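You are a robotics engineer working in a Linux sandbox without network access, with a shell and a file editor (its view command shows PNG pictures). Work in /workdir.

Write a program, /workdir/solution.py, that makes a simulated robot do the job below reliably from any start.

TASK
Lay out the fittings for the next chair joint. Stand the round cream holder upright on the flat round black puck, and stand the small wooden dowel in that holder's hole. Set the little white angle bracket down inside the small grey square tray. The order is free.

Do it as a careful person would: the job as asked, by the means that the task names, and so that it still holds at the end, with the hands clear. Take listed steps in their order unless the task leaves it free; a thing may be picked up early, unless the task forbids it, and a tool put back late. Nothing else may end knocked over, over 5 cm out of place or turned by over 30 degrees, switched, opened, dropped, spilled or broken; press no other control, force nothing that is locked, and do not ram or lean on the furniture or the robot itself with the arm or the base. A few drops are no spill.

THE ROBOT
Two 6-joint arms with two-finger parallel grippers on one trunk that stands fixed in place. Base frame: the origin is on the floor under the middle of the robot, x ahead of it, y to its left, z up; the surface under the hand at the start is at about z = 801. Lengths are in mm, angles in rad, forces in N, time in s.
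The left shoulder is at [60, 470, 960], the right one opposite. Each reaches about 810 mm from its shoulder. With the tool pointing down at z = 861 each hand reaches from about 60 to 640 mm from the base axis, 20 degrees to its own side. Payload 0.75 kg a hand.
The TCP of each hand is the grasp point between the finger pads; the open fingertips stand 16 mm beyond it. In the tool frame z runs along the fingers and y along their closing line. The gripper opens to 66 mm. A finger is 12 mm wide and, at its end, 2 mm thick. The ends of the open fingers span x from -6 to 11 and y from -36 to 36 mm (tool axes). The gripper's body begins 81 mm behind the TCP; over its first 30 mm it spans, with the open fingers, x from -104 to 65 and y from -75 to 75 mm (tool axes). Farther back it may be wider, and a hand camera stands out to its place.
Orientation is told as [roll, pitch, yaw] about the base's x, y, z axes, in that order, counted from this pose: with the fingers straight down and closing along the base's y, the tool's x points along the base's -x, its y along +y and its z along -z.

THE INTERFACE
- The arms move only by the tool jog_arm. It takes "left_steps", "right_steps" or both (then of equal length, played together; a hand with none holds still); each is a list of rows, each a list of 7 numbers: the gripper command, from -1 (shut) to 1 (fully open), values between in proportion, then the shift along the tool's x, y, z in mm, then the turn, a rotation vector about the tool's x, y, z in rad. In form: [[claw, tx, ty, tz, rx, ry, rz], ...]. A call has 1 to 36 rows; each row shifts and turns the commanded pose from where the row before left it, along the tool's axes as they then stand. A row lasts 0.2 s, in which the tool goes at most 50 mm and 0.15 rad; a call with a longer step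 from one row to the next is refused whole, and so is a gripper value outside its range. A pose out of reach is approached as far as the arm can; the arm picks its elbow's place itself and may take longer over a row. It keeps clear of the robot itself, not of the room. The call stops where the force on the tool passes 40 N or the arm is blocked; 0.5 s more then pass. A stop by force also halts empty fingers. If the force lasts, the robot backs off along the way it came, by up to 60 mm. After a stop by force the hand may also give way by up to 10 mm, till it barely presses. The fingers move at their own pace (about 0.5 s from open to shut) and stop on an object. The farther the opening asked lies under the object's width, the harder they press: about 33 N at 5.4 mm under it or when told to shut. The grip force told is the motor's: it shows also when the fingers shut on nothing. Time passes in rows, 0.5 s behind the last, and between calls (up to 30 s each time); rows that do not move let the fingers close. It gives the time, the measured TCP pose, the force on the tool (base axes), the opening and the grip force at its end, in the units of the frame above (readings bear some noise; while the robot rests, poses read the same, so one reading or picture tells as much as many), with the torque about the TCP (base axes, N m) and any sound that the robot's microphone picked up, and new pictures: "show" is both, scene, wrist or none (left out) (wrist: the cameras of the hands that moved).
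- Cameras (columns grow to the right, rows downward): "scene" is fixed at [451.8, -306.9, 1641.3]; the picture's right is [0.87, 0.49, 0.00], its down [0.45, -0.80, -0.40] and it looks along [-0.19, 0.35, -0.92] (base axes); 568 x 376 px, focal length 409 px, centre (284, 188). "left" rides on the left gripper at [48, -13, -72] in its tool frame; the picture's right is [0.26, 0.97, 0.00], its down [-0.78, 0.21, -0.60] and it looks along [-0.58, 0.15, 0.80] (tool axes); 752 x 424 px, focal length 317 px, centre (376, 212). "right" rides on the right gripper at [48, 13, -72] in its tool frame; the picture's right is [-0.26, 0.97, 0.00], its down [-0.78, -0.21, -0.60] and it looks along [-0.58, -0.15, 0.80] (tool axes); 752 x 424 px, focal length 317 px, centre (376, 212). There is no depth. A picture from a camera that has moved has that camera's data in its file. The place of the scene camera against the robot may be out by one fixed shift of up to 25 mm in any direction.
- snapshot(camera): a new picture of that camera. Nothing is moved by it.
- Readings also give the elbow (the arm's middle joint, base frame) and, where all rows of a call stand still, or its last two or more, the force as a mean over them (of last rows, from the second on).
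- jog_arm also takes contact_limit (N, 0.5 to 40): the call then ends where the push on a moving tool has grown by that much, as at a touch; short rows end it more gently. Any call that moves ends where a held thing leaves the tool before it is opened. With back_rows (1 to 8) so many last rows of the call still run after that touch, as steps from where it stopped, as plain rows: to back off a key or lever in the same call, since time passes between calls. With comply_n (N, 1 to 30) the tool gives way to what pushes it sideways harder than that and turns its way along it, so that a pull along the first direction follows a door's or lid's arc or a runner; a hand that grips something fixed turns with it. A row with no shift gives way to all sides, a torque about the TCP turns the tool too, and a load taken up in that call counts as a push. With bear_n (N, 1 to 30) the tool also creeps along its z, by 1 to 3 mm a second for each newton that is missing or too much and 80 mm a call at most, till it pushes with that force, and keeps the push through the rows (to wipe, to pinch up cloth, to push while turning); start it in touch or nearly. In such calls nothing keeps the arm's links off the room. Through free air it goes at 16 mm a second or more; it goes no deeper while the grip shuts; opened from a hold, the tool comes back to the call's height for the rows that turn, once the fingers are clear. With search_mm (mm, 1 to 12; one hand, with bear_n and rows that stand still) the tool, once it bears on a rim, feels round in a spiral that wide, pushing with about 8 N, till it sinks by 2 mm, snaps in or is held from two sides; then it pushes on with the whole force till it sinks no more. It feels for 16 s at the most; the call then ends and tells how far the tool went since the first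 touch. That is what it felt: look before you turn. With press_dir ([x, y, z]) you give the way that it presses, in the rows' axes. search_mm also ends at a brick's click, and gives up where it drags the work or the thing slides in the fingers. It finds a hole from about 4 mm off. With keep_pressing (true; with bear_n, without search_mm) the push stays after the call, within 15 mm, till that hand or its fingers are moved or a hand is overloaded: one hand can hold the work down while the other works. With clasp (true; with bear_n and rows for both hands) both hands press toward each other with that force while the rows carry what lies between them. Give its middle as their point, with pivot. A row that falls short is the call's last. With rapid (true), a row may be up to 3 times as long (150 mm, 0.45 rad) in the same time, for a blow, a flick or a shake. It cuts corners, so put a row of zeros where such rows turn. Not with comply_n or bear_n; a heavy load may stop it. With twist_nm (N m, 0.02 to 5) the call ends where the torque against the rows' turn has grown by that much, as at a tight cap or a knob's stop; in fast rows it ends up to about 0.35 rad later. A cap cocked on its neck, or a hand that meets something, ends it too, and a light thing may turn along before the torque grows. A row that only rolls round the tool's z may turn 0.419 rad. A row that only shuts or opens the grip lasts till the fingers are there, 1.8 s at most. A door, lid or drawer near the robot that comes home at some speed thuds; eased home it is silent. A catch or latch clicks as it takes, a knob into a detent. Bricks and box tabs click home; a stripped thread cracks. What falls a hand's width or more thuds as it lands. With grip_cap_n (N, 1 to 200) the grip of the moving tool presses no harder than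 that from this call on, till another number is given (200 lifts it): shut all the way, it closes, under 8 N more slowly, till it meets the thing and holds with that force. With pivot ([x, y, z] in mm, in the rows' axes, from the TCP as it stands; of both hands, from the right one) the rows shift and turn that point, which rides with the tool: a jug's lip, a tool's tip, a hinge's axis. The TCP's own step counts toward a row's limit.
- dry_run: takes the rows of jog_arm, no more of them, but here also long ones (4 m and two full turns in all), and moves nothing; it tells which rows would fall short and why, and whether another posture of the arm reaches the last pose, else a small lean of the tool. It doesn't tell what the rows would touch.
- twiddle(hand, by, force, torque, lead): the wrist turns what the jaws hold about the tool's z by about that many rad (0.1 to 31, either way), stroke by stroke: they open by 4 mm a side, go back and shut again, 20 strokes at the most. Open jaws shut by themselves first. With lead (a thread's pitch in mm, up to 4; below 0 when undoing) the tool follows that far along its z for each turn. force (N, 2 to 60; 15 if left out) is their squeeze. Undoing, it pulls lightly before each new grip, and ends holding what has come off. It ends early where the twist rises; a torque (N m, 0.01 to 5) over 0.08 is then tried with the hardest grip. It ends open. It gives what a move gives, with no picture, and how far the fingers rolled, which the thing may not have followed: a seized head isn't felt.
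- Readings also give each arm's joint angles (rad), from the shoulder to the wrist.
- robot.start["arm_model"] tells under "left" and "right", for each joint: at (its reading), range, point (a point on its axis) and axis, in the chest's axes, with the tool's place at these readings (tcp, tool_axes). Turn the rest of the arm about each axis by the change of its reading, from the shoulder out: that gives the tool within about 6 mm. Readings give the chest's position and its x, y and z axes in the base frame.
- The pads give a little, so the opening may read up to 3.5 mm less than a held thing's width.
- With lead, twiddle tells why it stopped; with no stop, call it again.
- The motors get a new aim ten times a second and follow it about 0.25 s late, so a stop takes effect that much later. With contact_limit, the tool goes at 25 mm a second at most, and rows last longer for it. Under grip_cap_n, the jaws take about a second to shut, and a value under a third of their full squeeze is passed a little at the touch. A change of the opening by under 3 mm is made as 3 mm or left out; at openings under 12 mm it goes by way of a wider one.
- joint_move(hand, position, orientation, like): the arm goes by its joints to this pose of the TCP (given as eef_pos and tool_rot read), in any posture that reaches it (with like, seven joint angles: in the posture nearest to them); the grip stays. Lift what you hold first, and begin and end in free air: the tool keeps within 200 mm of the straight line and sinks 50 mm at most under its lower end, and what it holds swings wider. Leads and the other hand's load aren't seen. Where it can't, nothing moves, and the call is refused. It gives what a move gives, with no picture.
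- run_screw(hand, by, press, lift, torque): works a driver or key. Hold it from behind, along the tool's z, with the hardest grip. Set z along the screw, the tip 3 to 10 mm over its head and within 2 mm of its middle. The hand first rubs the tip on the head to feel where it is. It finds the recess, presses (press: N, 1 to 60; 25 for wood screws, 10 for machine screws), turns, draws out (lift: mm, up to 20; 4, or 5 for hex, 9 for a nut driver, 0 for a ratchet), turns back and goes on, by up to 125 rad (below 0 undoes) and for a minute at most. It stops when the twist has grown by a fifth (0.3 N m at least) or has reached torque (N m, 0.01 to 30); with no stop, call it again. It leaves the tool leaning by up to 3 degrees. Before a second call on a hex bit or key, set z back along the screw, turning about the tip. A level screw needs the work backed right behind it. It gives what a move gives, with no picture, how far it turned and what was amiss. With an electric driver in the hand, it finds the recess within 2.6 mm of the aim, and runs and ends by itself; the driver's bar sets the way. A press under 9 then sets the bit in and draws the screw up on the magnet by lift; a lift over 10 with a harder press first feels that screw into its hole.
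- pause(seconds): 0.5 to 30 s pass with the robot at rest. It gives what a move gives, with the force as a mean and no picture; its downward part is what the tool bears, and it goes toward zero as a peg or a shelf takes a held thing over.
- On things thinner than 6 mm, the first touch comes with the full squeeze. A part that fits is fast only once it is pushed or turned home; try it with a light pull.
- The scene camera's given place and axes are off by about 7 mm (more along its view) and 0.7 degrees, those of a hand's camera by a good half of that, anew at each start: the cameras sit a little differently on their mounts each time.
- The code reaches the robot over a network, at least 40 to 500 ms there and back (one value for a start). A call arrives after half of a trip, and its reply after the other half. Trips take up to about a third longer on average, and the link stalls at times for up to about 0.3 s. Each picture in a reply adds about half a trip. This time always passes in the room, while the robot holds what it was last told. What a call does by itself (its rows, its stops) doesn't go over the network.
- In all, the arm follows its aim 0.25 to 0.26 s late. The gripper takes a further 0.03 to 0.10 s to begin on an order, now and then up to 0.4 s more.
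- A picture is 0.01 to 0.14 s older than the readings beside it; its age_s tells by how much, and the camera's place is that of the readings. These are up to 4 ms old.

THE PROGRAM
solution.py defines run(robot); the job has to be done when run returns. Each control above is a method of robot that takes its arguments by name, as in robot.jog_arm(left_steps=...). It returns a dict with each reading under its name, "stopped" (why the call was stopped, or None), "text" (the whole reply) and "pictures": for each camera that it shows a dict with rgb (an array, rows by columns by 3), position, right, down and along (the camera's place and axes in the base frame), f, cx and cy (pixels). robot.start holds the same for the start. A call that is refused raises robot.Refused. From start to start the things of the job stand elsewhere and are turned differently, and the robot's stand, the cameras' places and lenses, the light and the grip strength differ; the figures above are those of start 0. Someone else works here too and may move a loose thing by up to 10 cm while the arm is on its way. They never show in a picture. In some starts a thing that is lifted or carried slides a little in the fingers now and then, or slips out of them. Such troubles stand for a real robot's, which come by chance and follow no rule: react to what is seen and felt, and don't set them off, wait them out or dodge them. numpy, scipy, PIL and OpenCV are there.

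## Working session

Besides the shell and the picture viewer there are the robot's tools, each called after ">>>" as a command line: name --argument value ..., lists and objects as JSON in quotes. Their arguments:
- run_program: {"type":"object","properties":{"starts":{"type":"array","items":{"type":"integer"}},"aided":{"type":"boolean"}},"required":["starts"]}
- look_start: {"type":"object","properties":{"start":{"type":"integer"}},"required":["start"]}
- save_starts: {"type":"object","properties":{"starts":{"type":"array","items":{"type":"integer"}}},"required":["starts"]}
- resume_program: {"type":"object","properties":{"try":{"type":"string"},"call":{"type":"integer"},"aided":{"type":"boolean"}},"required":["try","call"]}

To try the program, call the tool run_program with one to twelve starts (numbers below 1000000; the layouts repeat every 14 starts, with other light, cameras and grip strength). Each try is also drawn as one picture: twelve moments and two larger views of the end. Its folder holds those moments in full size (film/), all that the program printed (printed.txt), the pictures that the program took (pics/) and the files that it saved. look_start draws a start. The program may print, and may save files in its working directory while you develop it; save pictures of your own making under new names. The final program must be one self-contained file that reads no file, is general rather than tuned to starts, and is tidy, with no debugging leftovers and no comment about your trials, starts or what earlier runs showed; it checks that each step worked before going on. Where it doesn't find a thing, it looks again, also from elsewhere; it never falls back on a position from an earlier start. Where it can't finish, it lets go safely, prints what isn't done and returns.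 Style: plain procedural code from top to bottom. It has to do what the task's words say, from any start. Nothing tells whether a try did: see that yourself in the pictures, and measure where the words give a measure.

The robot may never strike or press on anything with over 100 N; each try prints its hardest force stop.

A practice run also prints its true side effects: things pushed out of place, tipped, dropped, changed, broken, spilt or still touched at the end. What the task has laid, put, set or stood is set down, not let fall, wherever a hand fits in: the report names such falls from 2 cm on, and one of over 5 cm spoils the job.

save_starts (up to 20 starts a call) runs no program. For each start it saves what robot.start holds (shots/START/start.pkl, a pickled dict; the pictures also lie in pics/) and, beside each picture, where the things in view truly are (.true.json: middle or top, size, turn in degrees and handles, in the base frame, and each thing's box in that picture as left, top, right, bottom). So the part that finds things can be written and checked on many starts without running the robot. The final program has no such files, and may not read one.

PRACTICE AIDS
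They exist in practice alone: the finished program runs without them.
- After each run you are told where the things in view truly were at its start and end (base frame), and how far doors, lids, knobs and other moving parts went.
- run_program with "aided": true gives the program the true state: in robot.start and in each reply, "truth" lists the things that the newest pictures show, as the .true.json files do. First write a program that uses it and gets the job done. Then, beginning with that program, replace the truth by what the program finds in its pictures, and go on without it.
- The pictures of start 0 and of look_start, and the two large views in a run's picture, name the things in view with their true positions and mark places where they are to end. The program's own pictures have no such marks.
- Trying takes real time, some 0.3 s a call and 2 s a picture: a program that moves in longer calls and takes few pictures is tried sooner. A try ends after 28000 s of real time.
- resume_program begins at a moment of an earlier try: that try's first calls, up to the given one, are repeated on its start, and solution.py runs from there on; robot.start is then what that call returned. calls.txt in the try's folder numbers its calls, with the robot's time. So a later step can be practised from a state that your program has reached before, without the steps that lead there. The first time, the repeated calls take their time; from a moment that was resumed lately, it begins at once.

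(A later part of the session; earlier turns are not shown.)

View /workdir/runs/038_start308/film.png

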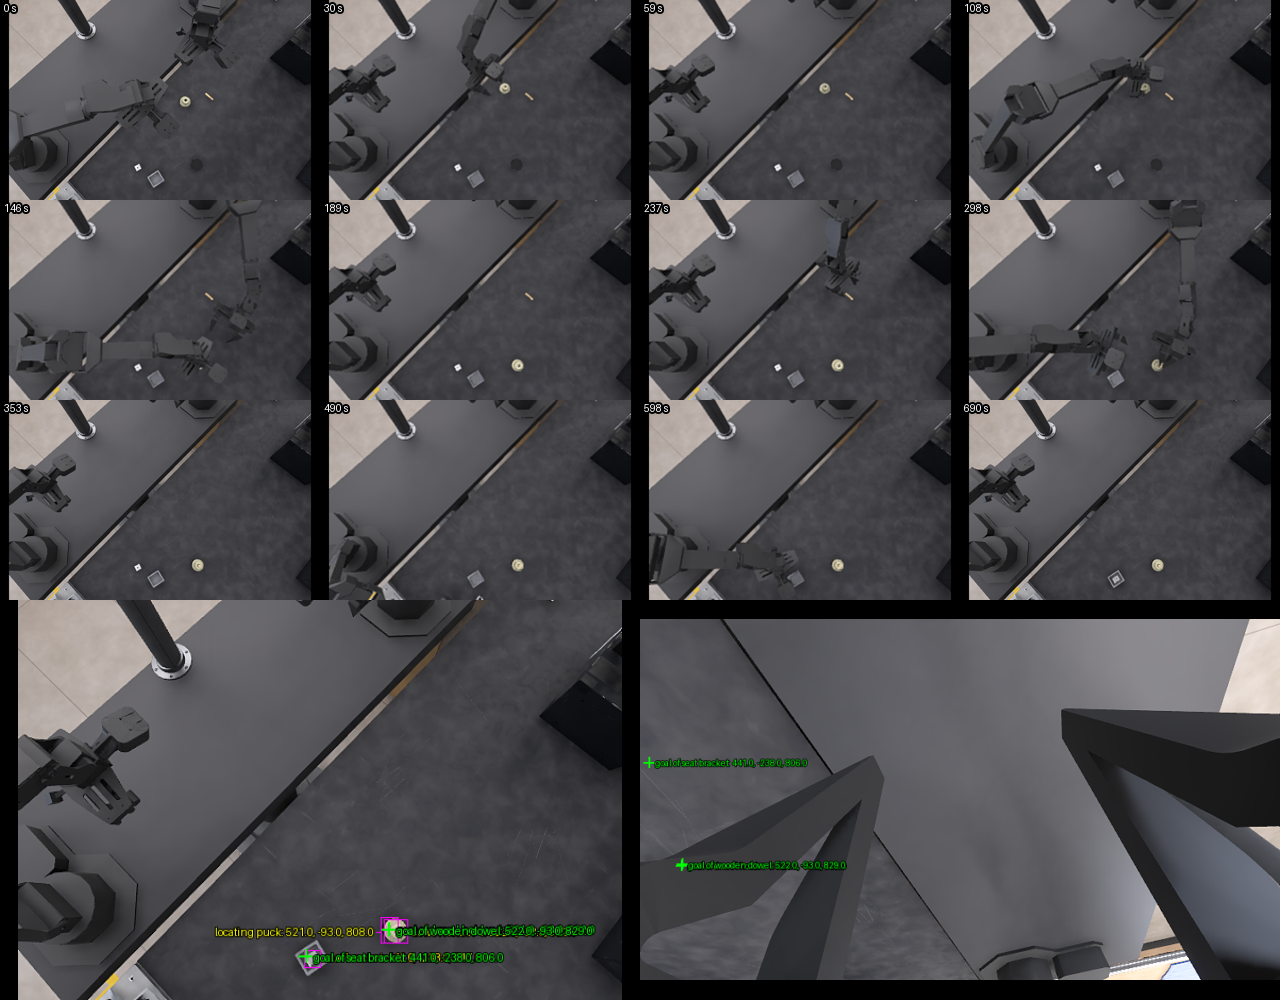

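```bash
cd /workdir; for d in runs/038_start3*; do echo "$d: $(cat $d/printed.txt | tr '\n' ' ')"; done; ls runs/038_start308 runs/038_start308/film; ls runs/038_start308/pics | wc -l; cut -c1-170 runs/038_start308/calls.txt | sed -n 1,12p; grep -n "has moved" solution.py; cmp solution.py keep/v3.py && echo same
```

```text
runs/038_start300: 
runs/038_start301: 
runs/038_start302: 
runs/038_start303: Starting afresh: the bracket has moved. 
runs/038_start304: 
runs/038_start305: 
runs/038_start306: Starting afresh: the bracket has moved. 
runs/038_start307: 
runs/038_start308: Starting afresh: the tray has moved. 
runs/038_start309: 
runs/038_start310: 
runs/038_start311: Starting afresh: the bracket has moved. 
runs/038_start308:
calls.txt
film
film.png
pics
printed.txt
solution.py

runs/038_start308/film:
00_0s.png
01_30s.png
02_59s.png
03_108s.png
04_146s.png
05_189s.png
06_237s.png
07_298s.png
08_353s.png
09_490s.png
10_598s.png
11_690s.png
124
1 7.3 s jog_arm
2 8.4 s jog_arm
3 13.3 s jog_arm
4 14.4 s jog_arm
5 14.6 s snapshot
6 30.1 s jog_arm
7 31.8 s jog_arm
8 32.7 s jog_arm
9 35.4 s jog_arm
10 41.2 s jog_arm
11 42.3 s jog_arm
12 48.7 s jog_arm
1085:            raise Trouble(f"the {kind} has moved")
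1127:        raise Trouble(f"the {job.base} has moved")
same
```

```bash
cd /workdir && sed -n 430,860p solution.py
```

```text
# ---------------------------------------------------------------- moving

UPPER_ARM, FOREARM, HAND = 305.9, 300.0, 200.0
SPAN = 600.0
# Usable ranges of waist (counted inward), shoulder, elbow and the three wrist joints: short of the
# fixtures beside the bench, of the stops, of the stretched arm and of the straight wrist.
LOW = np.array([0.3, -1.4, 0.30, -2.9, 0.25, -2.9])
HIGH = np.array([2.0, 1.35, 2.7, 2.9, 2.1, 2.9])
# How far friction makes each joint trail its command, turning forward and backward.
TRAIL = np.array([[2, 10, 6, 4, 4, 4], [-2, -25, -6, -4, -4, -4]]) / 1000
TRAIL_SPREAD = np.array([6, 25, 20, 10, 15, 8]) / 1000


def shoulder(hand):
    return np.array([60.0, 470.0 * SIDE[hand], 960.0])


def joints(hand, T):
    wrist = place(T) - HAND * T[:3, 2] - shoulder(hand)
    span = norm(wrist)
    elbow = np.arccos(np.clip((span ** 2 - UPPER_ARM ** 2 - FOREARM ** 2) / (2 * UPPER_ARM * FOREARM), -1, 1))
    upper = np.arccos(wrist[2] / span) - np.arctan2(FOREARM * np.sin(elbow), UPPER_ARM + FOREARM * np.cos(elbow))
    W = (about_z(heading(wrist)) @ about_y(upper + elbow)).T[:3, :3] @ T[:3, :3]
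    return np.array([heading(wrist), upper, elbow, heading(W[:, 2]),
                     np.arccos(np.clip(W[2, 2], -1, 1)), np.arctan2(W[2, 1], -W[2, 0])])


def elbow_pose(hand, q):
    return pose(shift=shoulder(hand)) @ about_z(q[0]) @ about_y(q[1]) @ pose(shift=UP * UPPER_ARM) @ about_y(q[2])


def forward(hand, q):
    return elbow_pose(hand, q) @ pose((0, 0, q[3]), UP * FOREARM) @ about_y(q[4]) @ pose((0, 0, q[5]), UP * HAND)


def arm_points(hand, T, width):
    """Points spread over the forearm and the hand, with the tool at T."""
    forearm = grid((-30, 30), (-30, 30), np.linspace(0, FOREARM, 11))
    return np.vstack([apply(elbow_pose(hand, joints(hand, T)), forearm), apply(T, np.vstack(hand_points(width)))])


def within_reach(hand, T):
    """The pose, drawn toward the shoulder if the arm is too short for it."""
    wrist = place(T) - HAND * T[:3, 2] - shoulder(hand)
    return shifted(T, -wrist * FLAT * max(1 - np.sqrt(max(SPAN ** 2 - wrist[2] ** 2, 0)) / norm(wrist[:2]), 0))


def reading(reply, hand):
    T = pose(shift=reply[hand + "_eef_pos"])
    T[:3, :3] = Rotation.from_euler("xyz", reply[hand + "_tool_rot"]).as_matrix() * (-1, 1, -1)
    return T


def tool(w, hand):
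    """The tool's pose as read, with the tilt that its camera has found the reading to miss."""
    T = reading(w.reply, hand)
    return turned(T, w.arms[hand].tilt, place(T))


def opening(w, hand):
    return w.reply[hand + "_grip_width"]


def send(w, hand, rows):
    """Plays the rows. Gives False if they were cut short because a stretched arm took its friction for a force."""
    for first in range(0, len(rows), 36):
        steps = [[w.arms[hand].claw, *map(float, row)] for row in rows[first:first + 36]]
        w.reply = w.robot.jog_arm(**{hand + "_steps": steps})
        if w.reply["stopped"]:
            named = OTHER[hand] if OTHER[hand] in w.reply["stopped"] else hand
            for halted in (hand, named):
                w.arms[halted].aim = reading(w.reply, halted)
            if "force" not in w.reply["stopped"] or joints(named, reading(w.reply, named))[2] > 1.0:
                raise Trouble(w.reply["stopped"])
            return False
    return True


def rows_along(w, hand, path):
    """Rows that command each joint ahead of the path by as much as it trails, and the way each turns last."""
    arm = w.arms[hand]
    here = joints(hand, reading(w.reply, hand))
    lead = np.clip(joints(hand, arm.aim) - here, arm.trail[1], arm.trail[0])
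    sense, rows = np.zeros(6), []
    for T in path:
        q = joints(hand, within_reach(hand, turned(T, -arm.tilt, place(T))))
        moving = abs(q - here) > 0.0007
        sense, here = np.where(moving, np.sign(q - here), sense), np.where(moving, q, here)
        lead = np.select([sense > 0, sense < 0], arm.trail, lead)
        aim = forward(hand, q + lead)
        gap = inv(arm.aim) @ aim
        for left in range(1 + int(max(norm(place(gap)) / 45, norm(turn_of(gap)) / 0.14)), 0, -1):
            step = between(np.eye(4), inv(arm.aim) @ aim, 1 / left)
            rows.append(np.r_[place(step), turn_of(step)])
            arm.aim = arm.aim @ step
    return rows + [np.zeros(6)], sense


def follow(w, hand, path):
    """Leads the tool along the poses, and learns from where it ends how far the joints trail."""
    arm = w.arms[hand]
    for _ in range(3):
        rows, sense = rows_along(w, hand, path)
        if send(w, hand, rows):
            break
        path = path[np.argmin([norm(place(T) - place(tool(w, hand))) for T in path]):]
    else:
        raise Trouble(f"the {hand} arm keeps being stopped")
    q = joints(hand, reading(w.reply, hand))
    # More trail than friction accounts for means that the robot's command is not the one kept here.
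    trail = np.clip(joints(hand, arm.aim) - q, TRAIL[1] - 1.3 * TRAIL_SPREAD, TRAIL[0] + 1.3 * TRAIL_SPREAD)
    arm.aim = forward(hand, q + trail)
    arm.trail += 0.5 * (trail - arm.trail) * [sense > 0, sense < 0]
    arm.trail = np.sort(np.clip(arm.trail, TRAIL - TRAIL_SPREAD, TRAIL + TRAIL_SPREAD), 0)[::-1]


def eased(rows):
    count = int(rows) + 1
    return (1 - np.cos(np.pi * np.arange(1, count + 1) / count)) / 2


def line(A, B, pace):
    step = inv(A) @ B
    return [between(A, B, s) for s in eased(max(norm(place(step)) / pace, norm(turn_of(step)) / 0.06))]


def move(w, hand, T, within=2.5, pace=8.0):
    """Moves straight to the pose, and corrects if the reading is not that near it."""
    for _ in range(3):
        follow(w, hand, line(tool(w, hand), T, pace))
        if norm((place(T) - place(tool(w, hand))) * (1, 1, 0.7)) < within:
            break


def command(w, hand, aim):
    step, w.arms[hand].aim = inv(w.arms[hand].aim) @ aim, aim
    send(w, hand, [np.r_[place(step), turn_of(step)]])


def lower(w, hand, goal, play=2.0):
    """Sinks to the pose in small steps, or until something bears the tool. Gives the height that is left.

    It waits a little whenever it is out of line by more than the play. The arm is soft, so that it
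    presses with a few newtons at most.
    """
    arm = w.arms[hand]
    follow(w, hand, [shifted(tool(w, hand), -UP)])
    heights, forces, waited = [], [], 0
    for _ in range(120):
        T = tool(w, hand)
        miss = place(goal) - place(T)
        forces.append(w.reply[hand + "_contact_force"][2])
        if not waited:
            heights.append(-miss[2])
        stalled = len(heights) > 4 and heights[-5] - heights[-1] < 2
        if miss[2] > -0.8 or stalled or forces[-1] > max(np.percentile(forces, 60), 5) + 5:
            break
        waited = waited + 1 if norm(miss[:2]) > play and waited < 4 else 0
        step = np.clip(0.8 * miss, -3, 3) * FLAT - UP * (0 if waited else 2)
        command(w, hand, turned(shifted(arm.aim, step), 0.3 * turn_of(goal @ inv(T)), place(arm.aim)))
    return -miss[2]


def slack_aim(w, hand):
    """The command at which no joint pulls either way."""
    return forward(hand, joints(hand, reading(w.reply, hand)) + w.arms[hand].trail.mean(0))


def set_opening(w, hand, width):
    w.arms[hand].claw = float(np.clip(2 * width / OPEN - 1, -1, 1))
    if not any(send(w, hand, [np.zeros(6)]) for _ in range(3)):
        raise Trouble(f"the {hand} fingers keep being stopped")


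def obstacles(w, skip=()):
    """Upright cylinders (middle, radius, top) around the things whose places are known."""
    for kind, T in w.at.items():
        if kind not in skip:
            points, centre = apply(T, THINGS[kind].points), middle(kind, T)
            top = points[:, 2].max() + (20 if kind == "holder" and "dowel" not in w.at else 0)
            yield centre[:2], norm((points - centre)[:, :2], axis=1).max(), top


def ground_under(points, cylinders, margin):
    """The height of what lies under each point: the table, a thing, the robot's stand or the fixtures."""
    ground = np.where(on_bench(points), TABLE, np.where(points[:, 0] < BENCH[0, 0], TABLE + 45, TABLE + 170))
    for centre, radius, top in cylinders:
        ground = np.where(norm(points[:, :2] - centre, axis=1) < radius + margin, np.maximum(ground, top), ground)
    return ground


def route(w, hand, goal, waist=0, wrist=0, rise=0):
    """Poses that lead to the goal by turning the joints evenly, just high enough to clear everything.

    For a detour, the waist or the wrist turns early (above 0) or late (below 0), or the path rises midway.
    """
    arm, start = w.arms[hand], tool(w, hand)
    a, b = joints(hand, start), joints(hand, goal)
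    shares = eased((1 + 0.2 * abs(waist)) * max(norm(place(goal) - place(start)) / 18, abs(b - a).max() / 0.08, 2))
    early = np.array([waist, 0, 0, wrist, wrist, wrist])
    path = [forward(hand, a + (s + s * (1 - s) * early) * (b - a)) for s in shares]
    points = np.vstack(hand_points(round(opening(w, hand))))
    if arm.holds:
        points = np.vstack([points, apply(arm.grip, THINGS[arm.holds].points[::3])])
    cylinders = list(obstacles(w, [arm.holds]))
    # Anywhere on the way a thing may stand that was not there at the last look.
    unseen = TABLE + (JOBS[arm.holds].rim if arm.holds else 60)
    height = 20 + max(T[2, 3] + np.max(np.maximum(ground_under(P, cylinders, 25), unseen) - P[:, 2])
                      for T in [start] + path for P in [apply(T, points)])
    first, last = max(start[2, 3], height), max(goal[2, 3], height)
    return [shifted(T, UP * (first + s * (last - first) + 4 * s * (1 - s) * rise - T[2, 3]))
            for s, T in zip([0, *shares], [start] + path)]


def crowding(w, hand, path):
    """How near a path comes to the other arm and to the fixtures beside the bench."""
    other = cKDTree(arm_points(OTHER[hand], tool(w, OTHER[hand]), round(opening(w, OTHER[hand]))))
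    gaps = [min(other.query(points)[0].min(), BENCH[1, 1] + 60 - abs(points[points[:, 0] > 180, 1]).max(initial=0))
            for T in path for points in [arm_points(hand, T, round(opening(w, hand)))]]
    return np.mean(np.exp(-np.array(gaps) / 15))


def travel(w, hand, goal):
    """Goes to a pose in free air, by the route that leaves the most room."""
    w.arms[hand].tilt = np.zeros(3)
    path = route(w, hand, goal)
    if crowding(w, hand, path) > 0.002 and not w.arms[hand].holds:
        detours = [route(w, hand, goal, *detour) for detour in product(range(-2, 3), (-1, 0, 1), (0, 90))]
        path = min(detours, key=lambda detour: crowding(w, hand, detour))
    if path[0][2, 3] > tool(w, hand)[2, 3] + 3:
        move(w, hand, path[0], within=6)
    follow(w, hand, path[1:])
    move(w, hand, goal, within=4)


def parked(hand):
    return shifted(leaning(-90 * DEG * SIDE[hand], 0), (50, 250 * SIDE[hand], 1020))


def park(w, hand):
    """Takes an empty hand out of the way and out of the scene camera's sight."""
    if norm(place(parked(hand)) - place(tool(w, hand))) > 30:
        travel(w, hand, parked(hand))


def park_both(w):
    for hand in sorted(SIDE, key=lambda hand: joints(hand, tool(w, hand))[2]):
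        park(w, hand)


# ---------------------------------------------------------------- choosing postures

LENS = np.array([48.0, 0.0, -72.0])
PAD = np.array([3.7, 0.0, 11.0])
TIP_CORNERS = grid((-1.3, 8.7), [0], [16])
# The line of sight between the open fingers, in the tool's axes.
BETWEEN = np.array([-0.38, 0.0, 0.925])


def facing(T, point, distance):
    """The tool, turned as in T, placed so that its camera sees the point from that far."""
    return shifted(T, point - apply(T, LENS + distance * BETWEEN))


def backed_off(T, distance):
    return T @ pose(shift=-distance * BETWEEN)


def strain(hand, T, width, cylinders, floor=TABLE):
    """How awkward a pose is, by its nearness to the joints' limits and to things; inf if it won't do."""
    q = joints(hand, T) * (-SIDE[hand], 1, 1, 1, 1, 1)
    room = np.minimum(q - LOW, HIGH - q)
    if room.min() < 0:
        return np.inf
    tips, body = (apply(T, points) for points in hand_points(width))
    points = np.vstack([tips, body])
    gap = np.min(body[:, 2] - ground_under(body, (), 0)) + TABLE - min(floor, TABLE)
    for centre, radius, top in cylinders:
        gap = min(gap, np.maximum(norm(points[:, :2] - centre, axis=1) - radius, points[:, 2] - top).min())
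    if gap < 2 or tips[:, 2].min() < floor - 3 or abs(points[:, 1]).max() > BENCH[1, 1]:
        return np.inf
    spare_reach = UPPER_ARM * (1 - np.cos(q[2] / 2)) * 2
    return np.exp(-room / 0.2).sum() + 6 * np.exp(-spare_reach / 16) + 4 * np.exp(-gap / 8) + 0.03 * abs(q[3])


def gripping(point, yaw, lean, tips):
    """The tool with its pads' middle over the point and its fingertips at that height."""
    T = leaning(yaw, lean * DEG)
    return shifted(T, (point - apply(T, PAD)) * FLAT + UP * (tips - apply(T, TIP_CORNERS)[:, 2].min()))


def fallen(w, kind):
    return kind == "holder" and w.way[kind] > 0


def stacked(w):
    return "puck" in w.at and norm((place(w.at["puck"]) - place(w.at["holder"]))[:2]) < 35


def grips(w, kind):
    """Ways to take a thing: the tool's pose, the thing's pose to go with it, its width there, a cost,
    and whether it may go straight to its seat in that grip."""
    T = w.at[kind]
    heights = apply(T, THINGS[kind].points)[:, 2]
    if kind == "dowel":
        # By one end, leaning back, so that the free end can be turned to point down.
        for D, lean in product((T, T @ pose((np.pi, 0, 0), (0, 0, 40))), (-30, -22, -38)):
            G = gripping(apply(D, (0, 0, 31.5)), heading(D[:, 2]), lean, heights.min())
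            yield G, D, 8, abs(lean + 30) / 30, True
        # By its middle or end to end, to lay it somewhere better.
        for (turn, width), lean in product(((0, 8), (90, 40), (180, 8), (270, 40)), (0, 15, 30, 40)):
            yield gripping(middle(kind, T), heading(T[:, 2]) + turn * DEG, lean, heights.min()), T, width, 1, False
    elif kind == "holder":
        # By the neck, leaning as much as the reach needs, with the fingers about level.
        upright = not fallen(w, kind)
        for yaw, lean in product(np.arange(0, 360, 15) * DEG, range(15, 61 if upright else 86, 5)):
            G = T @ gripping(np.zeros(3), yaw, lean, 18.5 if upright else 20)
            yield G, T, 25, abs(lean - 30) / 60 + 2 * abs(G[2, 1]), upright
    else:
        # By the faces of an upright leg, or across the ridge if it lies like a tent.
        point, across, width = [((-9.5, 0, 11), 0, 3), ((-9.5, 0, 13), 0, 3), ((-9, 0, 2), 1, 20)][w.way[kind]]
        for flip, lean in product((-1, 1), (0, 10, 20, 30)):
            G = gripping(apply(T, point), heading(T[:, across]) + flip * 90 * DEG, lean, heights.max() - 10)
            yield G, T, width, abs(lean - 10) / 60, True


def seat(w, kind, yaw):
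    """The pose in which the thing is let go; for the bracket the yaw counts from the tray's."""
    base = w.at[JOBS[kind].base]
    if kind == "bracket":
        T = about_z(heading(base[:, 0]) + yaw) @ THINGS[kind].rests[w.way[kind]]
        T = shifted(T, -middle(kind, T) * FLAT)
    else:
        T = about_z(yaw)
    return shifted(T, place(base) + UP * JOBS[kind].seat)


def aside(w, hand, kind, T, side):
    """A pose beside and above the seat from which the hand sees the base past what it holds, and how far
    that pose lies over the one with the best view."""
    job = JOBS[kind]
    T = shifted(T, UP * (job.rim - job.seat + 24))
    lens = T @ w.arms[hand].mount
    to_base = middle(job.base, w.at[job.base]) - place(lens)
    sight = lens[:3, :3] @ (0.48 * side, -0.3, 1)
    shift = to_base - sight * np.clip(to_base[2] / min(sight[2], -0.01), 145, 200)
    excess = max(-shift[2], 0)
    return shifted(T, shift + UP * excess), excess


def puttings(w, hand, kind, grip, width, q):
    """Ways to set a held thing down, best first: cost, the seat's yaw, the tool's pose there and aside."""
    base = JOBS[kind].base
    cylinders, floor = list(obstacles(w, (kind, base))), w.at[base][2, 3]
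    yaws = np.arange(0, 360, 12) if kind != "bracket" else np.add.outer([0, 90, 180, 270], [0, -12, 12]).ravel()
    found = []
    for yaw in yaws * DEG:
        T = seat(w, kind, yaw) @ inv(grip)
        cost = strain(hand, T, width, cylinders, floor) + 0.1 * norm(joints(hand, T) - q)
        cost += 2 * abs(np.sin(2 * yaw)) * (kind == "bracket")
        for side in (-1, 1) if cost < np.inf else ():
            A, excess = aside(w, hand, kind, T, side)
            held = apply(A @ grip, THINGS[kind].points[::6])
            blocked = np.min(held[:, 2] - ground_under(held, cylinders, 12)) < 10
            more = 0.5 * min(strain(hand, A, width, cylinders, floor), 20) + 10 * blocked + excess / 40
            found.append((cost + more, yaw, T, A))
    return sorted(found, key=lambda entry: entry[0])


def plan_pick(w, kind, in_place=None):
    """The hand and grip that suit both the taking and the setting down; failing that, the taking alone."""
    cylinders = list(obstacles(w, ["puck", kind] if kind == "holder" and stacked(w) else [kind]))
    options = []
    for hand, (T, D, width, cost, direct) in product(SIDE, grips(w, kind)):
        wide = OPEN if kind == "holder" and not fallen(w, kind) else width + 24
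        L = facing(T, middle(kind, D), 190)
        cost += strain(hand, T, wide, cylinders, apply(D, THINGS[kind].points)[:, 2].min())
        cost += 0.5 * strain(hand, L, OPEN, cylinders)
        if cost < np.inf:
            cost -= 0.8 * (hand == in_place and norm(turn_of(inv(L) @ tool(w, hand))) < 14 * DEG)
            options.append(SimpleNamespace(cost=cost, hand=hand, T=T, D=D, look=L,
                                           width=width, wide=wide, direct=direct))
    if not options:
        raise Trouble(f"the {kind} can't be gripped where it is")
    options.sort(key=lambda o: o.cost)
    best, least = options[0], np.inf
    for o in options:
        if o.direct and o.cost < least:
            ways = puttings(w, o.hand, kind, inv(o.T) @ o.D, o.width, joints(o.hand, o.T))
            if ways and o.cost + ways[0][0] < least:
                best, least = o, o.cost + ways[0][0]
    best.direct = least < np.inf
    return best


def plan_stopover(w, hand, kind):
    """A pose in which the held thing comes down on a free part of the table that both hands reach well.

    A fallen holder comes down on its foot; where the tool can't lean far enough for that, it rights itself.
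    The place where it lay does not count as free, as the dowel may have slid out there.
    """
    arm, cylinders = w.arms[hand], list(obstacles(w))
    up = arm.grip[:3, 2] if kind == "holder" else arm.taken[2, :3]
    sites = [site for site in grid(range(290, 451, 40), range(-200, 201, 40), [TABLE])
             if all(norm(site[:2] - centre) > radius + 55 for centre, radius, _ in cylinders)]
    options = []
    for site, yaw in product(sites, np.arange(0, 360, 30) * DEG):
        T = leaning(yaw, min(np.arctan2(-up[0], -up[2]), 50 * DEG))
        points = apply(T @ arm.grip, THINGS[kind].points)
        T = shifted(T, site - points.mean(0) * FLAT - UP * points[:, 2].min())
        options.append((strain(hand, T, arm.width + 24, cylinders) + norm(site[:2] - (390, 0)) / 150, T))
    cost, T = min(options, key=lambda option: option[0], default=(np.inf, None))
    if cost == np.inf:
        raise Trouble(f"there is no room to set the {kind} down")
    return T


def viewpoints(w, hand, kind, leans, distances):
    """Poses from which an empty hand has a thing in plain sight, with their costs."""
    centre = middle(kind, w.at[kind])
    cylinders = list(obstacles(w))
    others = [c for c in cylinders if norm(c[0] - centre[:2]) > 20]
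    yaws = heading(centre - shoulder(hand)) + np.arange(-90, 91, 15) * DEG
    for yaw, lean, distance in product(yaws, leans, distances):
        T = facing(leaning(yaw, lean * DEG), centre, distance)
        cost = strain(hand, T, OPEN, cylinders) + (distance - distances[0]) / 100 + abs(lean - leans[0]) / 40
        if cost < np.inf:
            sight = np.linspace(centre, apply(T, LENS), 30)[4:]
            yield cost + 1.5 * np.any(sight[:, 2] < ground_under(sight, others, 20) + 15), T
```

```bash
cd /workdir && sed -n 860,1265p solution.py
```

```text
            yield cost + 1.5 * np.any(sight[:, 2] < ground_under(sight, others, 20) + 15), T


def plan_put(w, hand, kind):
    """The seat's yaw, the pose aside, and a pose from which the other hand watches at about a right angle."""
    arm, base = w.arms[hand], JOBS[kind].base
    width = round(opening(w, hand))
    ways = puttings(w, hand, kind, arm.grip, width, joints(hand, tool(w, hand)))[:16]
    if ways and not JOBS[kind].watched:
        return SimpleNamespace(yaw=ways[0][1], aside=ways[0][3])
    posts = list(viewpoints(w, OTHER[hand], base, (40, 30, 48), (220, 260, 310, 370)))
    watcher, holder = np.vstack(hand_points(OPEN)), np.vstack(hand_points(width))
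    centre = middle(base, w.at[base])
    best, least = None, np.inf
    for cost, yaw, T, A in ways:
        tree, tree_aside = cKDTree(apply(T, holder)), cKDTree(apply(A, holder))
        for more, P in posts:
            angle = abs(np.angle(np.exp(1j * (heading(P[:, 1]) - heading(T[:, 1])))))
            total = cost + more + 1.5 * (angle - 95 * DEG) ** 2
            if total < least:
                points = apply(P, watcher)
                gap = min(tree.query(points)[0].min(), tree_aside.query(points)[0].min())
                hidden = tree_aside.query(np.linspace(centre, apply(P, LENS), 20))[0].min() < 45
                total += 3 * hidden + 20 * np.exp(-gap / 15)
                if total < least and gap > 35:
                    best, least = SimpleNamespace(yaw=yaw, aside=A, post=P), total
    if best is None:
        raise Trouble(f"the {base} is out of reach with this grip")
    return best


# ---------------------------------------------------------------- looking

def hand_views(w, *hands):
    """Pictures from these hands' cameras, taken together with fresh readings."""
    still = {hand + "_steps": [[w.arms[hand].claw] + [0.0] * 6] for hand in hands}
    w.reply = w.robot.jog_arm(show="wrist", **still)
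    return [make_view(w.reply["pictures"][hand], tool(w, hand) @ w.arms[hand].mount, tool(w, hand), opening(w, hand))
            for hand in hands]


def look(w, camera):
    if camera in SIDE:
        return hand_views(w, camera)[0]
    picture = w.robot.snapshot(camera=camera)["pictures"][camera]
    return make_view(picture, shifted(camera_pose(picture), w.scene_shift))


def level(w, hand, T, tilt):
    """Things stand upright, so a tilt that they seem to have is the hand's own. Gives T set upright."""
    w.arms[hand].tilt = w.arms[hand].tilt - tilt
    return turned(T, -tilt, place(tool(w, hand)))


def note(w, kind, found, hand=None):
    """Keeps a thing's pose. A hand's sighting also tells how far the scene camera is out."""
    w.way[kind] = found.way
    w.at[kind] = level(w, hand, found.T, found.tilt) if hand else found.T
    if not hand:
        w.from_scene[kind] = middle(kind, found.T) - w.scene_shift
    elif kind in w.from_scene:
        offset = (middle(kind, w.at[kind]) - w.from_scene.pop(kind)) * FLAT
        if norm(offset) < 55:
            w.scene_offsets.append(offset)
            change = np.median(w.scene_offsets, 0) - w.scene_shift
            w.scene_shift = w.scene_shift + change
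            for other in w.from_scene:
                w.at[other] = shifted(w.at[other], change)


def forget(w, kind):
    w.at.pop(kind, None)
    w.from_scene.pop(kind, None)


def survey(w):
    """Parks the hands and takes the rough places of all things from the scene camera."""
    park_both(w)
    view = look(w, "scene")
    for kind in THINGS:
        forget(w, kind)
        found = find(view, kind)
        if found:
            note(w, kind, found)
            view = covered(view, THINGS[kind].parts, found.T, 1)


def without_others(w, view, kind):
    """The view without the things that could be taken for this one, or hide a part of it."""
    for other in {"dowel": ["holder"], "bracket": ["holder", "tray"], "puck": ["holder"]}.get(kind, []):
        found = other in w.at and find(view, other, place(w.at[other]))
        if found:
            view = covered(view, THINGS[other].parts, found.T, 2)
    return view


def search(w, kind):
    """Looks over the bench with the hands' cameras for a thing that the scene camera doesn't show."""
    for hand, (x, y) in islice(w.lookouts, len(LOOKOUTS)):
        site = np.array([x, y * SIDE[hand], TABLE])
        park(w, OTHER[hand])
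        travel(w, hand, facing(leaning(heading(site - shoulder(hand)), 10 * DEG), site, 330))
        found = find(without_others(w, look(w, hand), kind), kind)
        if found:
            return note(w, kind, found, hand)
    raise Trouble(f"the {kind} is nowhere to be seen")


def spot(w, hand, view, kind, any_way=True):
    """Finds a thing in a hand's view, where it was last seen or wherever it has been moved to nearby."""
    near = middle(kind, w.at[kind])
    found = find(view, kind, near, any_way=any_way) or find(view, kind, near, 140, any_way=any_way)
    if found:
        note(w, kind, found, hand)
    return found


def inspect(w, kind):
    """A close view that shows a thing whole, with the room over and under it; tries several sides."""
    failed = []
    for _ in range(8):
        if kind not in w.at or len(failed) == 2:
            search(w, kind)
            failed = []
        options = [(cost + sum(5 * (norm(turn_of(inv(T) @ F)) < 40 * DEG) for F in failed), hand, T)
                   for hand in SIDE for cost, T in viewpoints(w, hand, kind, LEANS[kind], (190, 240, 300))]
        if not options:
            break
        _, hand, T = min(options, key=lambda option: option[0])
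        park(w, OTHER[hand])
        travel(w, hand, T)
        view = look(w, hand)
        found = spot(w, hand, without_others(w, view, kind), kind)
        if not found:
            failed.append(T)
            continue
        room = apply(found.T, THINGS[kind].points) + np.multiply.outer([-14, 0, 20], UP)[:, None]
        if sample(view.free, project(view, room)).mean() > 0.97:
            return altered(view, T=turned(view.T, -found.tilt, place(tool(w, hand))))
    raise Trouble(f"the {kind} can't be made out")


def dowel_in_holder(w, view):
    holder = w.at["holder"]
    view = altered(covered(view, THINGS["holder"].parts, holder), floor=holder[2, 3] + 35)
    across = np.arange(-3, 3.1, 0.5)
    score, shift = match(view, "dowel", THINGS["dowel"].parts, shifted(holder, UP * 14),
                         grid(across, across, range(-2, 23)), 1.2, least=0.25)
    return score > 0.6 and shift[2] < 6


def holder_on_puck(w, view):
    """Whether the puck shows under the holder and is centred on it; notes its place if it shows."""
    view = covered(view, THINGS["holder"].parts, w.at["holder"], 2)
    view.maps = {"puck": 0.45 * view.maps["puck"]}
    under, across = shifted(w.at["holder"], UP * -14), np.arange(-20, 20.1, 0.8)
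    score, shift = match(view, "puck", [lathe((23, 0), (23, 14))], under, grid(across, across, [0]), 1.0, least=0.3)
    if score > 0.6:
        forget(w, "puck")
        w.at["puck"] = shifted(under, shift)
    return score > 0.6 and norm(shift) < 5.5


def bracket_in_tray(w, view):
    tray = w.at["tray"]
    floor = tray[2, 3] + JOBS["bracket"].seat
    found = find(covered(view, THINGS["tray"].parts, tray, 1), "bracket", place(tray), 24, allowance=0.3, floor=floor)
    if not found:
        return False
    # The fit tells the direction better than the distance.
    lens, centre = place(view.T), middle("bracket", found.T)
    height = floor + middle("bracket", THINGS["bracket"].rests[found.way])[2]
    centre = lens + (centre - lens) * (height - lens[2]) / (centre[2] - lens[2])
    return np.all(abs(apply(inv(tray), centre)[:2]) < (8, 10))


def review(w):
    """Looks at the work as it stands, and lists the things that are not yet in their places."""
    survey(w)
    view = inspect(w, "holder")
    stands = not fallen(w, "holder")
    done = {"dowel": stands and dowel_in_holder(w, view), "holder": stands and holder_on_puck(w, view)}
    if done["dowel"] or not stands:
        forget(w, "dowel")
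    done["bracket"] = w.tries["bracket"] and bracket_in_tray(w, inspect(w, "tray"))
    return [kind for kind in JOBS if not done[kind]]


# ---------------------------------------------------------------- taking and setting down

def approach(w, kind):
    """Brings a hand to where it sees the thing and can go straight in to grip it."""
    hand = None
    for _ in range(5):
        plan = plan_pick(w, kind, hand)
        if plan.hand == hand:
            away = inv(plan.look) @ tool(w, hand)
            if norm(turn_of(away)) < 14 * DEG and norm(place(away)) < 60:
                return plan
        hand = plan.hand
        park(w, OTHER[hand])
        travel(w, hand, plan.look)
        if not spot(w, hand, without_others(w, look(w, hand), kind), kind):
            search(w, kind)
            hand = None
    raise Trouble(f"the {kind}'s pose stays unclear")


def check_held(w, hand):
    arm = w.arms[hand]
    if abs(opening(w, hand) - arm.width + 1) > (1.7 if arm.width < 5 else 4):
        raise Trouble(f"the {arm.holds} is not in the fingers")


def pick(w, kind):
    """Takes a thing, correcting by the hand's camera on the way in. Gives the plan that it followed."""
    plan = approach(w, kind)
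    hand, arm = plan.hand, w.arms[plan.hand]
    grip, w.at[kind] = inv(plan.T) @ plan.D, plan.D
    flat = kind == "dowel"
    for distance, height in ((55, 0), (6, 10)):
        move(w, hand, shifted(backed_off(w.at[kind] @ inv(grip), distance), UP * height), pace=5)
        set_opening(w, hand, plan.wide)
        found = refine(look(w, hand), kind, w.at[kind], 9, least=0.5, tilt=1.5)
        if found.score < THINGS[kind].sure - 0.15:
            raise Trouble(f"the {kind} has moved")
        w.at[kind] = level(w, hand, found.T, found.tilt * (not flat))
    # The dowel is so low that the fingertips have to feel for the table.
    if lower(w, hand, shifted(w.at[kind] @ inv(grip), -UP * 6 * flat)) > 4 + 6 * flat:
        raise Trouble(f"the fingers don't get down to the {kind}")
    command(w, hand, slack_aim(w, hand))
    set_opening(w, hand, plan.width + 7)
    set_opening(w, hand, 0)
    arm.holds, arm.grip, arm.width, arm.taken = kind, grip, plan.width, tool(w, hand)
    check_held(w, hand)
    move(w, hand, shifted(tool(w, hand), UP * 22), within=6, pace=4)
    check_held(w, hand)
    return plan


def held_unknown(w, hand):
    """The held thing's pose: it can slide and turn between the pads, but hardly across them."""
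    T = tool(w, hand)
    return unknown(T @ w.arms[hand].grip, apply(T, PAD), (2.5, 0.4, 2.5), (0.7, 4, 0.7), T)


def watch(w, hand, kind, link):
    """Measures the held thing and its base in the hand's own picture and in that of the other hand, if it watches;
    link is the watching camera's pose against the base. Gives the link anew, and whether all was seen."""
    arm, job = w.arms[hand], JOBS[kind]
    own, *others = hand_views(w, hand, OTHER[hand]) if job.watched else hand_views(w, hand)
    check_held(w, hand)
    T, B = tool(w, hand), w.at[job.base]
    held = held_unknown(w, hand)
    base = unknown(B, place(B), 4, (1, 1, 3))
    camera = unknown(B @ link, place(B), 8, 1.5)
    for reach in (17, 6, 1.5):
        of_held, of_base = [], []
        sides = [(covered(altered(view, T=camera.T), fingers(opening(w, hand)), T), camera) for view in others]
        for view, moves in [(own, None)] + sides:
            # The dowel's outline is lost in front of the holder, which is much the same colour.
            clear = covered(view, THINGS[job.base].parts, base.T) if kind == "dowel" else view
            of_held.append(sighting(clear, kind, held, reach, 0.35, moves))
            behind = covered(view, THINGS[kind].parts, held.T, 4)
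            of_base.append(sighting(behind, job.base, base, reach, 0.25 if moves else 0.2, moves))
        fit(of_held + of_base, [held, base, camera])
    if of_base[-1].score < 0.5:
        raise Trouble(f"the {job.base} has moved")
    if max(seen.score for seen in of_held) < job.sure:
        raise Trouble(f"the {kind} has shifted in the fingers")
    arm.grip = inv(T) @ held.T
    w.at[job.base] = level(w, hand, base.T, base.change[3:] * FLAT)
    return inv(base.T) @ camera.T, min(seen.score for seen in of_held + of_base) > job.sure - 0.05


def come_beside(w, hand, kind):
    """Carries the held thing to beside its base and finds that base, wherever it stands by then."""
    base = JOBS[kind].base
    for _ in range(4):
        plan, expected = plan_put(w, hand, kind), place(w.at[base])
        travel(w, hand, plan.aside)
        check_held(w, hand)
        view, held = look(w, hand), held_unknown(w, hand)
        fit([sighting(view, kind, held, 9, 0.4)], [held])
        w.arms[hand].grip = inv(tool(w, hand)) @ held.T
        if spot(w, hand, covered(view, THINGS[kind].parts, held.T), base, any_way=False):
            if norm((place(w.at[base]) - expected)[:2]) < 25:
                return plan
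        else:
            found = find(look(w, "scene"), base, expected, 140, any_way=False)
            if not found:
                break
            note(w, base, found)
    raise Trouble(f"the {base} is not where it was seen")


def post_watcher(w, hand, base, post):
    """Brings the watching hand to its post, as seen by its own camera. Gives that camera's pose against the base."""
    travel(w, hand, post)
    expected = place(w.at[base])
    for first in (True, False):
        view = look(w, hand)
        found = find(view, base, expected, any_way=False)
        if not found:
            raise Trouble(f"the {hand} hand can't see the {base}")
        if not first or norm(place(found.T) - expected) < 12:
            break
        move(w, hand, shifted(post, place(found.T) - expected), within=5)
    period = THINGS[base].period
    yaw = heading(w.at[base][:, 0]) - heading(found.T[:, 0])
    return inv(found.T @ about_z(np.round(yaw / period) * period if period else yaw)) @ view.T


def put(w, hand, kind):
    """Centres the held thing over its base, lowers it to its seat and lets go."""
    arm, job = w.arms[hand], JOBS[kind]
    plan = come_beside(w, hand, kind)
    link = post_watcher(w, OTHER[hand], job.base, plan.post) if job.watched else pose()
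    misses = 0
    for clearance in [18] + [10] * 18:
        move(w, hand, shifted(seat(w, kind, plan.yaw) @ inv(arm.grip), UP * (job.rim - job.seat + clearance)), pace=5)
        link, all_seen = watch(w, hand, kind, link)
        T, goal = tool(w, hand), seat(w, kind, plan.yaw) @ inv(arm.grip)
        miss = place(T) - place(goal) - UP * (job.rim - job.seat + 10)
        if all_seen and norm(miss) < 5 and norm(turn_of(goal @ inv(T))) < 3 * DEG:
            # If it keeps landing on the rim, the aim is shifted a little, each time another way.
            nudge = apply(about_z(2.4 * misses), (0.8 * (misses > 2), 0, -job.sink))
            if lower(w, hand, shifted(goal, nudge), job.play) < job.sink + job.spare:
                return release(w, hand)
            misses += 1
    raise Trouble(f"the {kind} won't go to its seat")


def release(w, hand):
    arm = w.arms[hand]
    kind, arm.holds = arm.holds, None
    forget(w, kind)
    w.at[kind] = tool(w, hand) @ arm.grip
    command(w, hand, slack_aim(w, hand))
    set_opening(w, hand, arm.width + 6)
    if kind == "holder":
        set_opening(w, hand, arm.width + 24)
    move(w, hand, shifted(tool(w, hand), UP * 40), within=8, pace=5)
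    set_opening(w, hand, OPEN)


def set_down(w, hand, T):
    """Sets the held thing on the table, where the tool has about this pose."""
    park(w, OTHER[hand])
    travel(w, hand, shifted(T, UP * 25))
    lower(w, hand, shifted(T, UP * -20))
    release(w, hand)


def let_go(w):
    """Sets a thing that is still held back where it was taken from, and opens and raises the hands."""
    for hand, arm in w.arms.items():
        if arm.holds and opening(w, hand) > 0.4 * arm.width:
            set_down(w, hand, arm.taken)
        arm.holds = None
        if opening(w, hand) < OPEN - 3:
            set_opening(w, hand, opening(w, hand) + 8)
            move(w, hand, shifted(tool(w, hand), UP * 30), within=8)
            set_opening(w, hand, OPEN)


def do_one(w, undone):
    """Does one job. The dowel waits for a fallen holder to be stood up, and a job that keeps failing for the others."""
    kind = min(undone, key=lambda kind: (kind == "dowel" and fallen(w, "holder"), w.tries[kind] // 3))
    w.tries[kind] += 1
    if kind == "bracket" or kind == "holder" and not stacked(w):
        inspect(w, JOBS[kind].base)
    if kind not in w.at:
        search(w, kind)
    plan = pick(w, kind)
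    if plan.direct:
        put(w, plan.hand, kind)
    else:
        set_down(w, plan.hand, plan_stopover(w, plan.hand, kind))


def run(robot):
    start = robot.start
    w = SimpleNamespace(robot=robot, reply=start, arms={}, at={}, way={}, from_scene={}, scene_offsets=[],
                        scene_shift=np.zeros(3), tries=dict.fromkeys(JOBS, 0), lookouts=cycle(LOOKOUTS))
    for hand in SIDE:
        T = reading(start, hand)
        w.arms[hand] = SimpleNamespace(aim=T, claw=1.0, trail=TRAIL.copy(), tilt=np.zeros(3), holds=None,
                                       mount=find_mount(start["pictures"][hand], T, opening(w, hand)))
    undone = list(JOBS)
    for rounds_left in range(ROUNDS, -1, -1):
        try:
            let_go(w)
            undone = review(w)
            if not undone or not rounds_left:
                break
            do_one(w, undone)
        except (Trouble, robot.Refused) as trouble:
            print(f"Starting afresh: {trouble}.")
    try:
        let_go(w)
        park_both(w)
    except (Trouble, robot.Refused) as trouble:
        print(f"The hands are not parked: {trouble}.")
    for kind in undone:
        print(f"Not done: {JOBS[kind].words}.")
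```

```bash
cd /workdir; ls runs/038_start308/pics | grep png | tr '\n' ' '; echo; python - <<'E'
import cv2, glob, numpy as np
fs=sorted(glob.glob('runs/038_start308/pics/*.png'))
fs=fs[:4]+fs[-26:]
tiles=[]
for f in fs:
    im=cv2.resize(cv2.imread(f),(376,212))
    cv2.putText(im,f.split('/')[-1],(4,16),0,0.5,(0,255,255),1)
    tiles.append(im)
while len(tiles)%5: tiles.append(np.zeros_like(tiles[0]))
cv2.imwrite('m.png',np.vstack([np.hstack(tiles[i:i+5]) for i in range(0,len(tiles),5)]))
tiles=[]
for d in sorted(glob.glob('runs/038_start3*')):
    f=sorted(glob.glob(d+'/film/*.png'))[-1]
    im=cv2.resize(cv2.imread(f),(480,318))
    cv2.putText(im,d[-3:],(4,16),0,0.6,(0,255,255),2)
    tiles.append(im)
cv2.imwrite('m2.png',np.vstack([np.hstack(tiles[i:i+4]) for i in range(0,12,4)]))
E
```

```text
000_left.png 000_right.png 000_scene.png 007_scene.png 011_left.png 020_right.png 028_left.png 035_right.png 039_right.png 044_right.png 064_right.png 068_left.png 070_left.png 074_left.png 074_right.png 076_left.png 076_right.png 102_scene.png 106_right.png 113_left.png 117_left.png 120_left.png 141_left.png 144_right.png 147_right.png 149_left.png 149_right.png 151_left.png 151_right.png 197_scene.png 200_right.png 206_right.png 209_right.png 213_right.png 216_right.png 231_right.png 236_right.png 240_right.png 245_right.png 249_right.png 253_right.png 257_right.png 261_right.png 266_right.png 270_right.png 274_right.png 278_right.png 282_right.png 287_right.png 319_scene.png 322_right.png 327_right.png 331_right.png 334_right.png 337_right.png 340_right.png 358_right.png 361_right.png 363_right.png 384_scene.png 387_right.png 392_right.png 
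```

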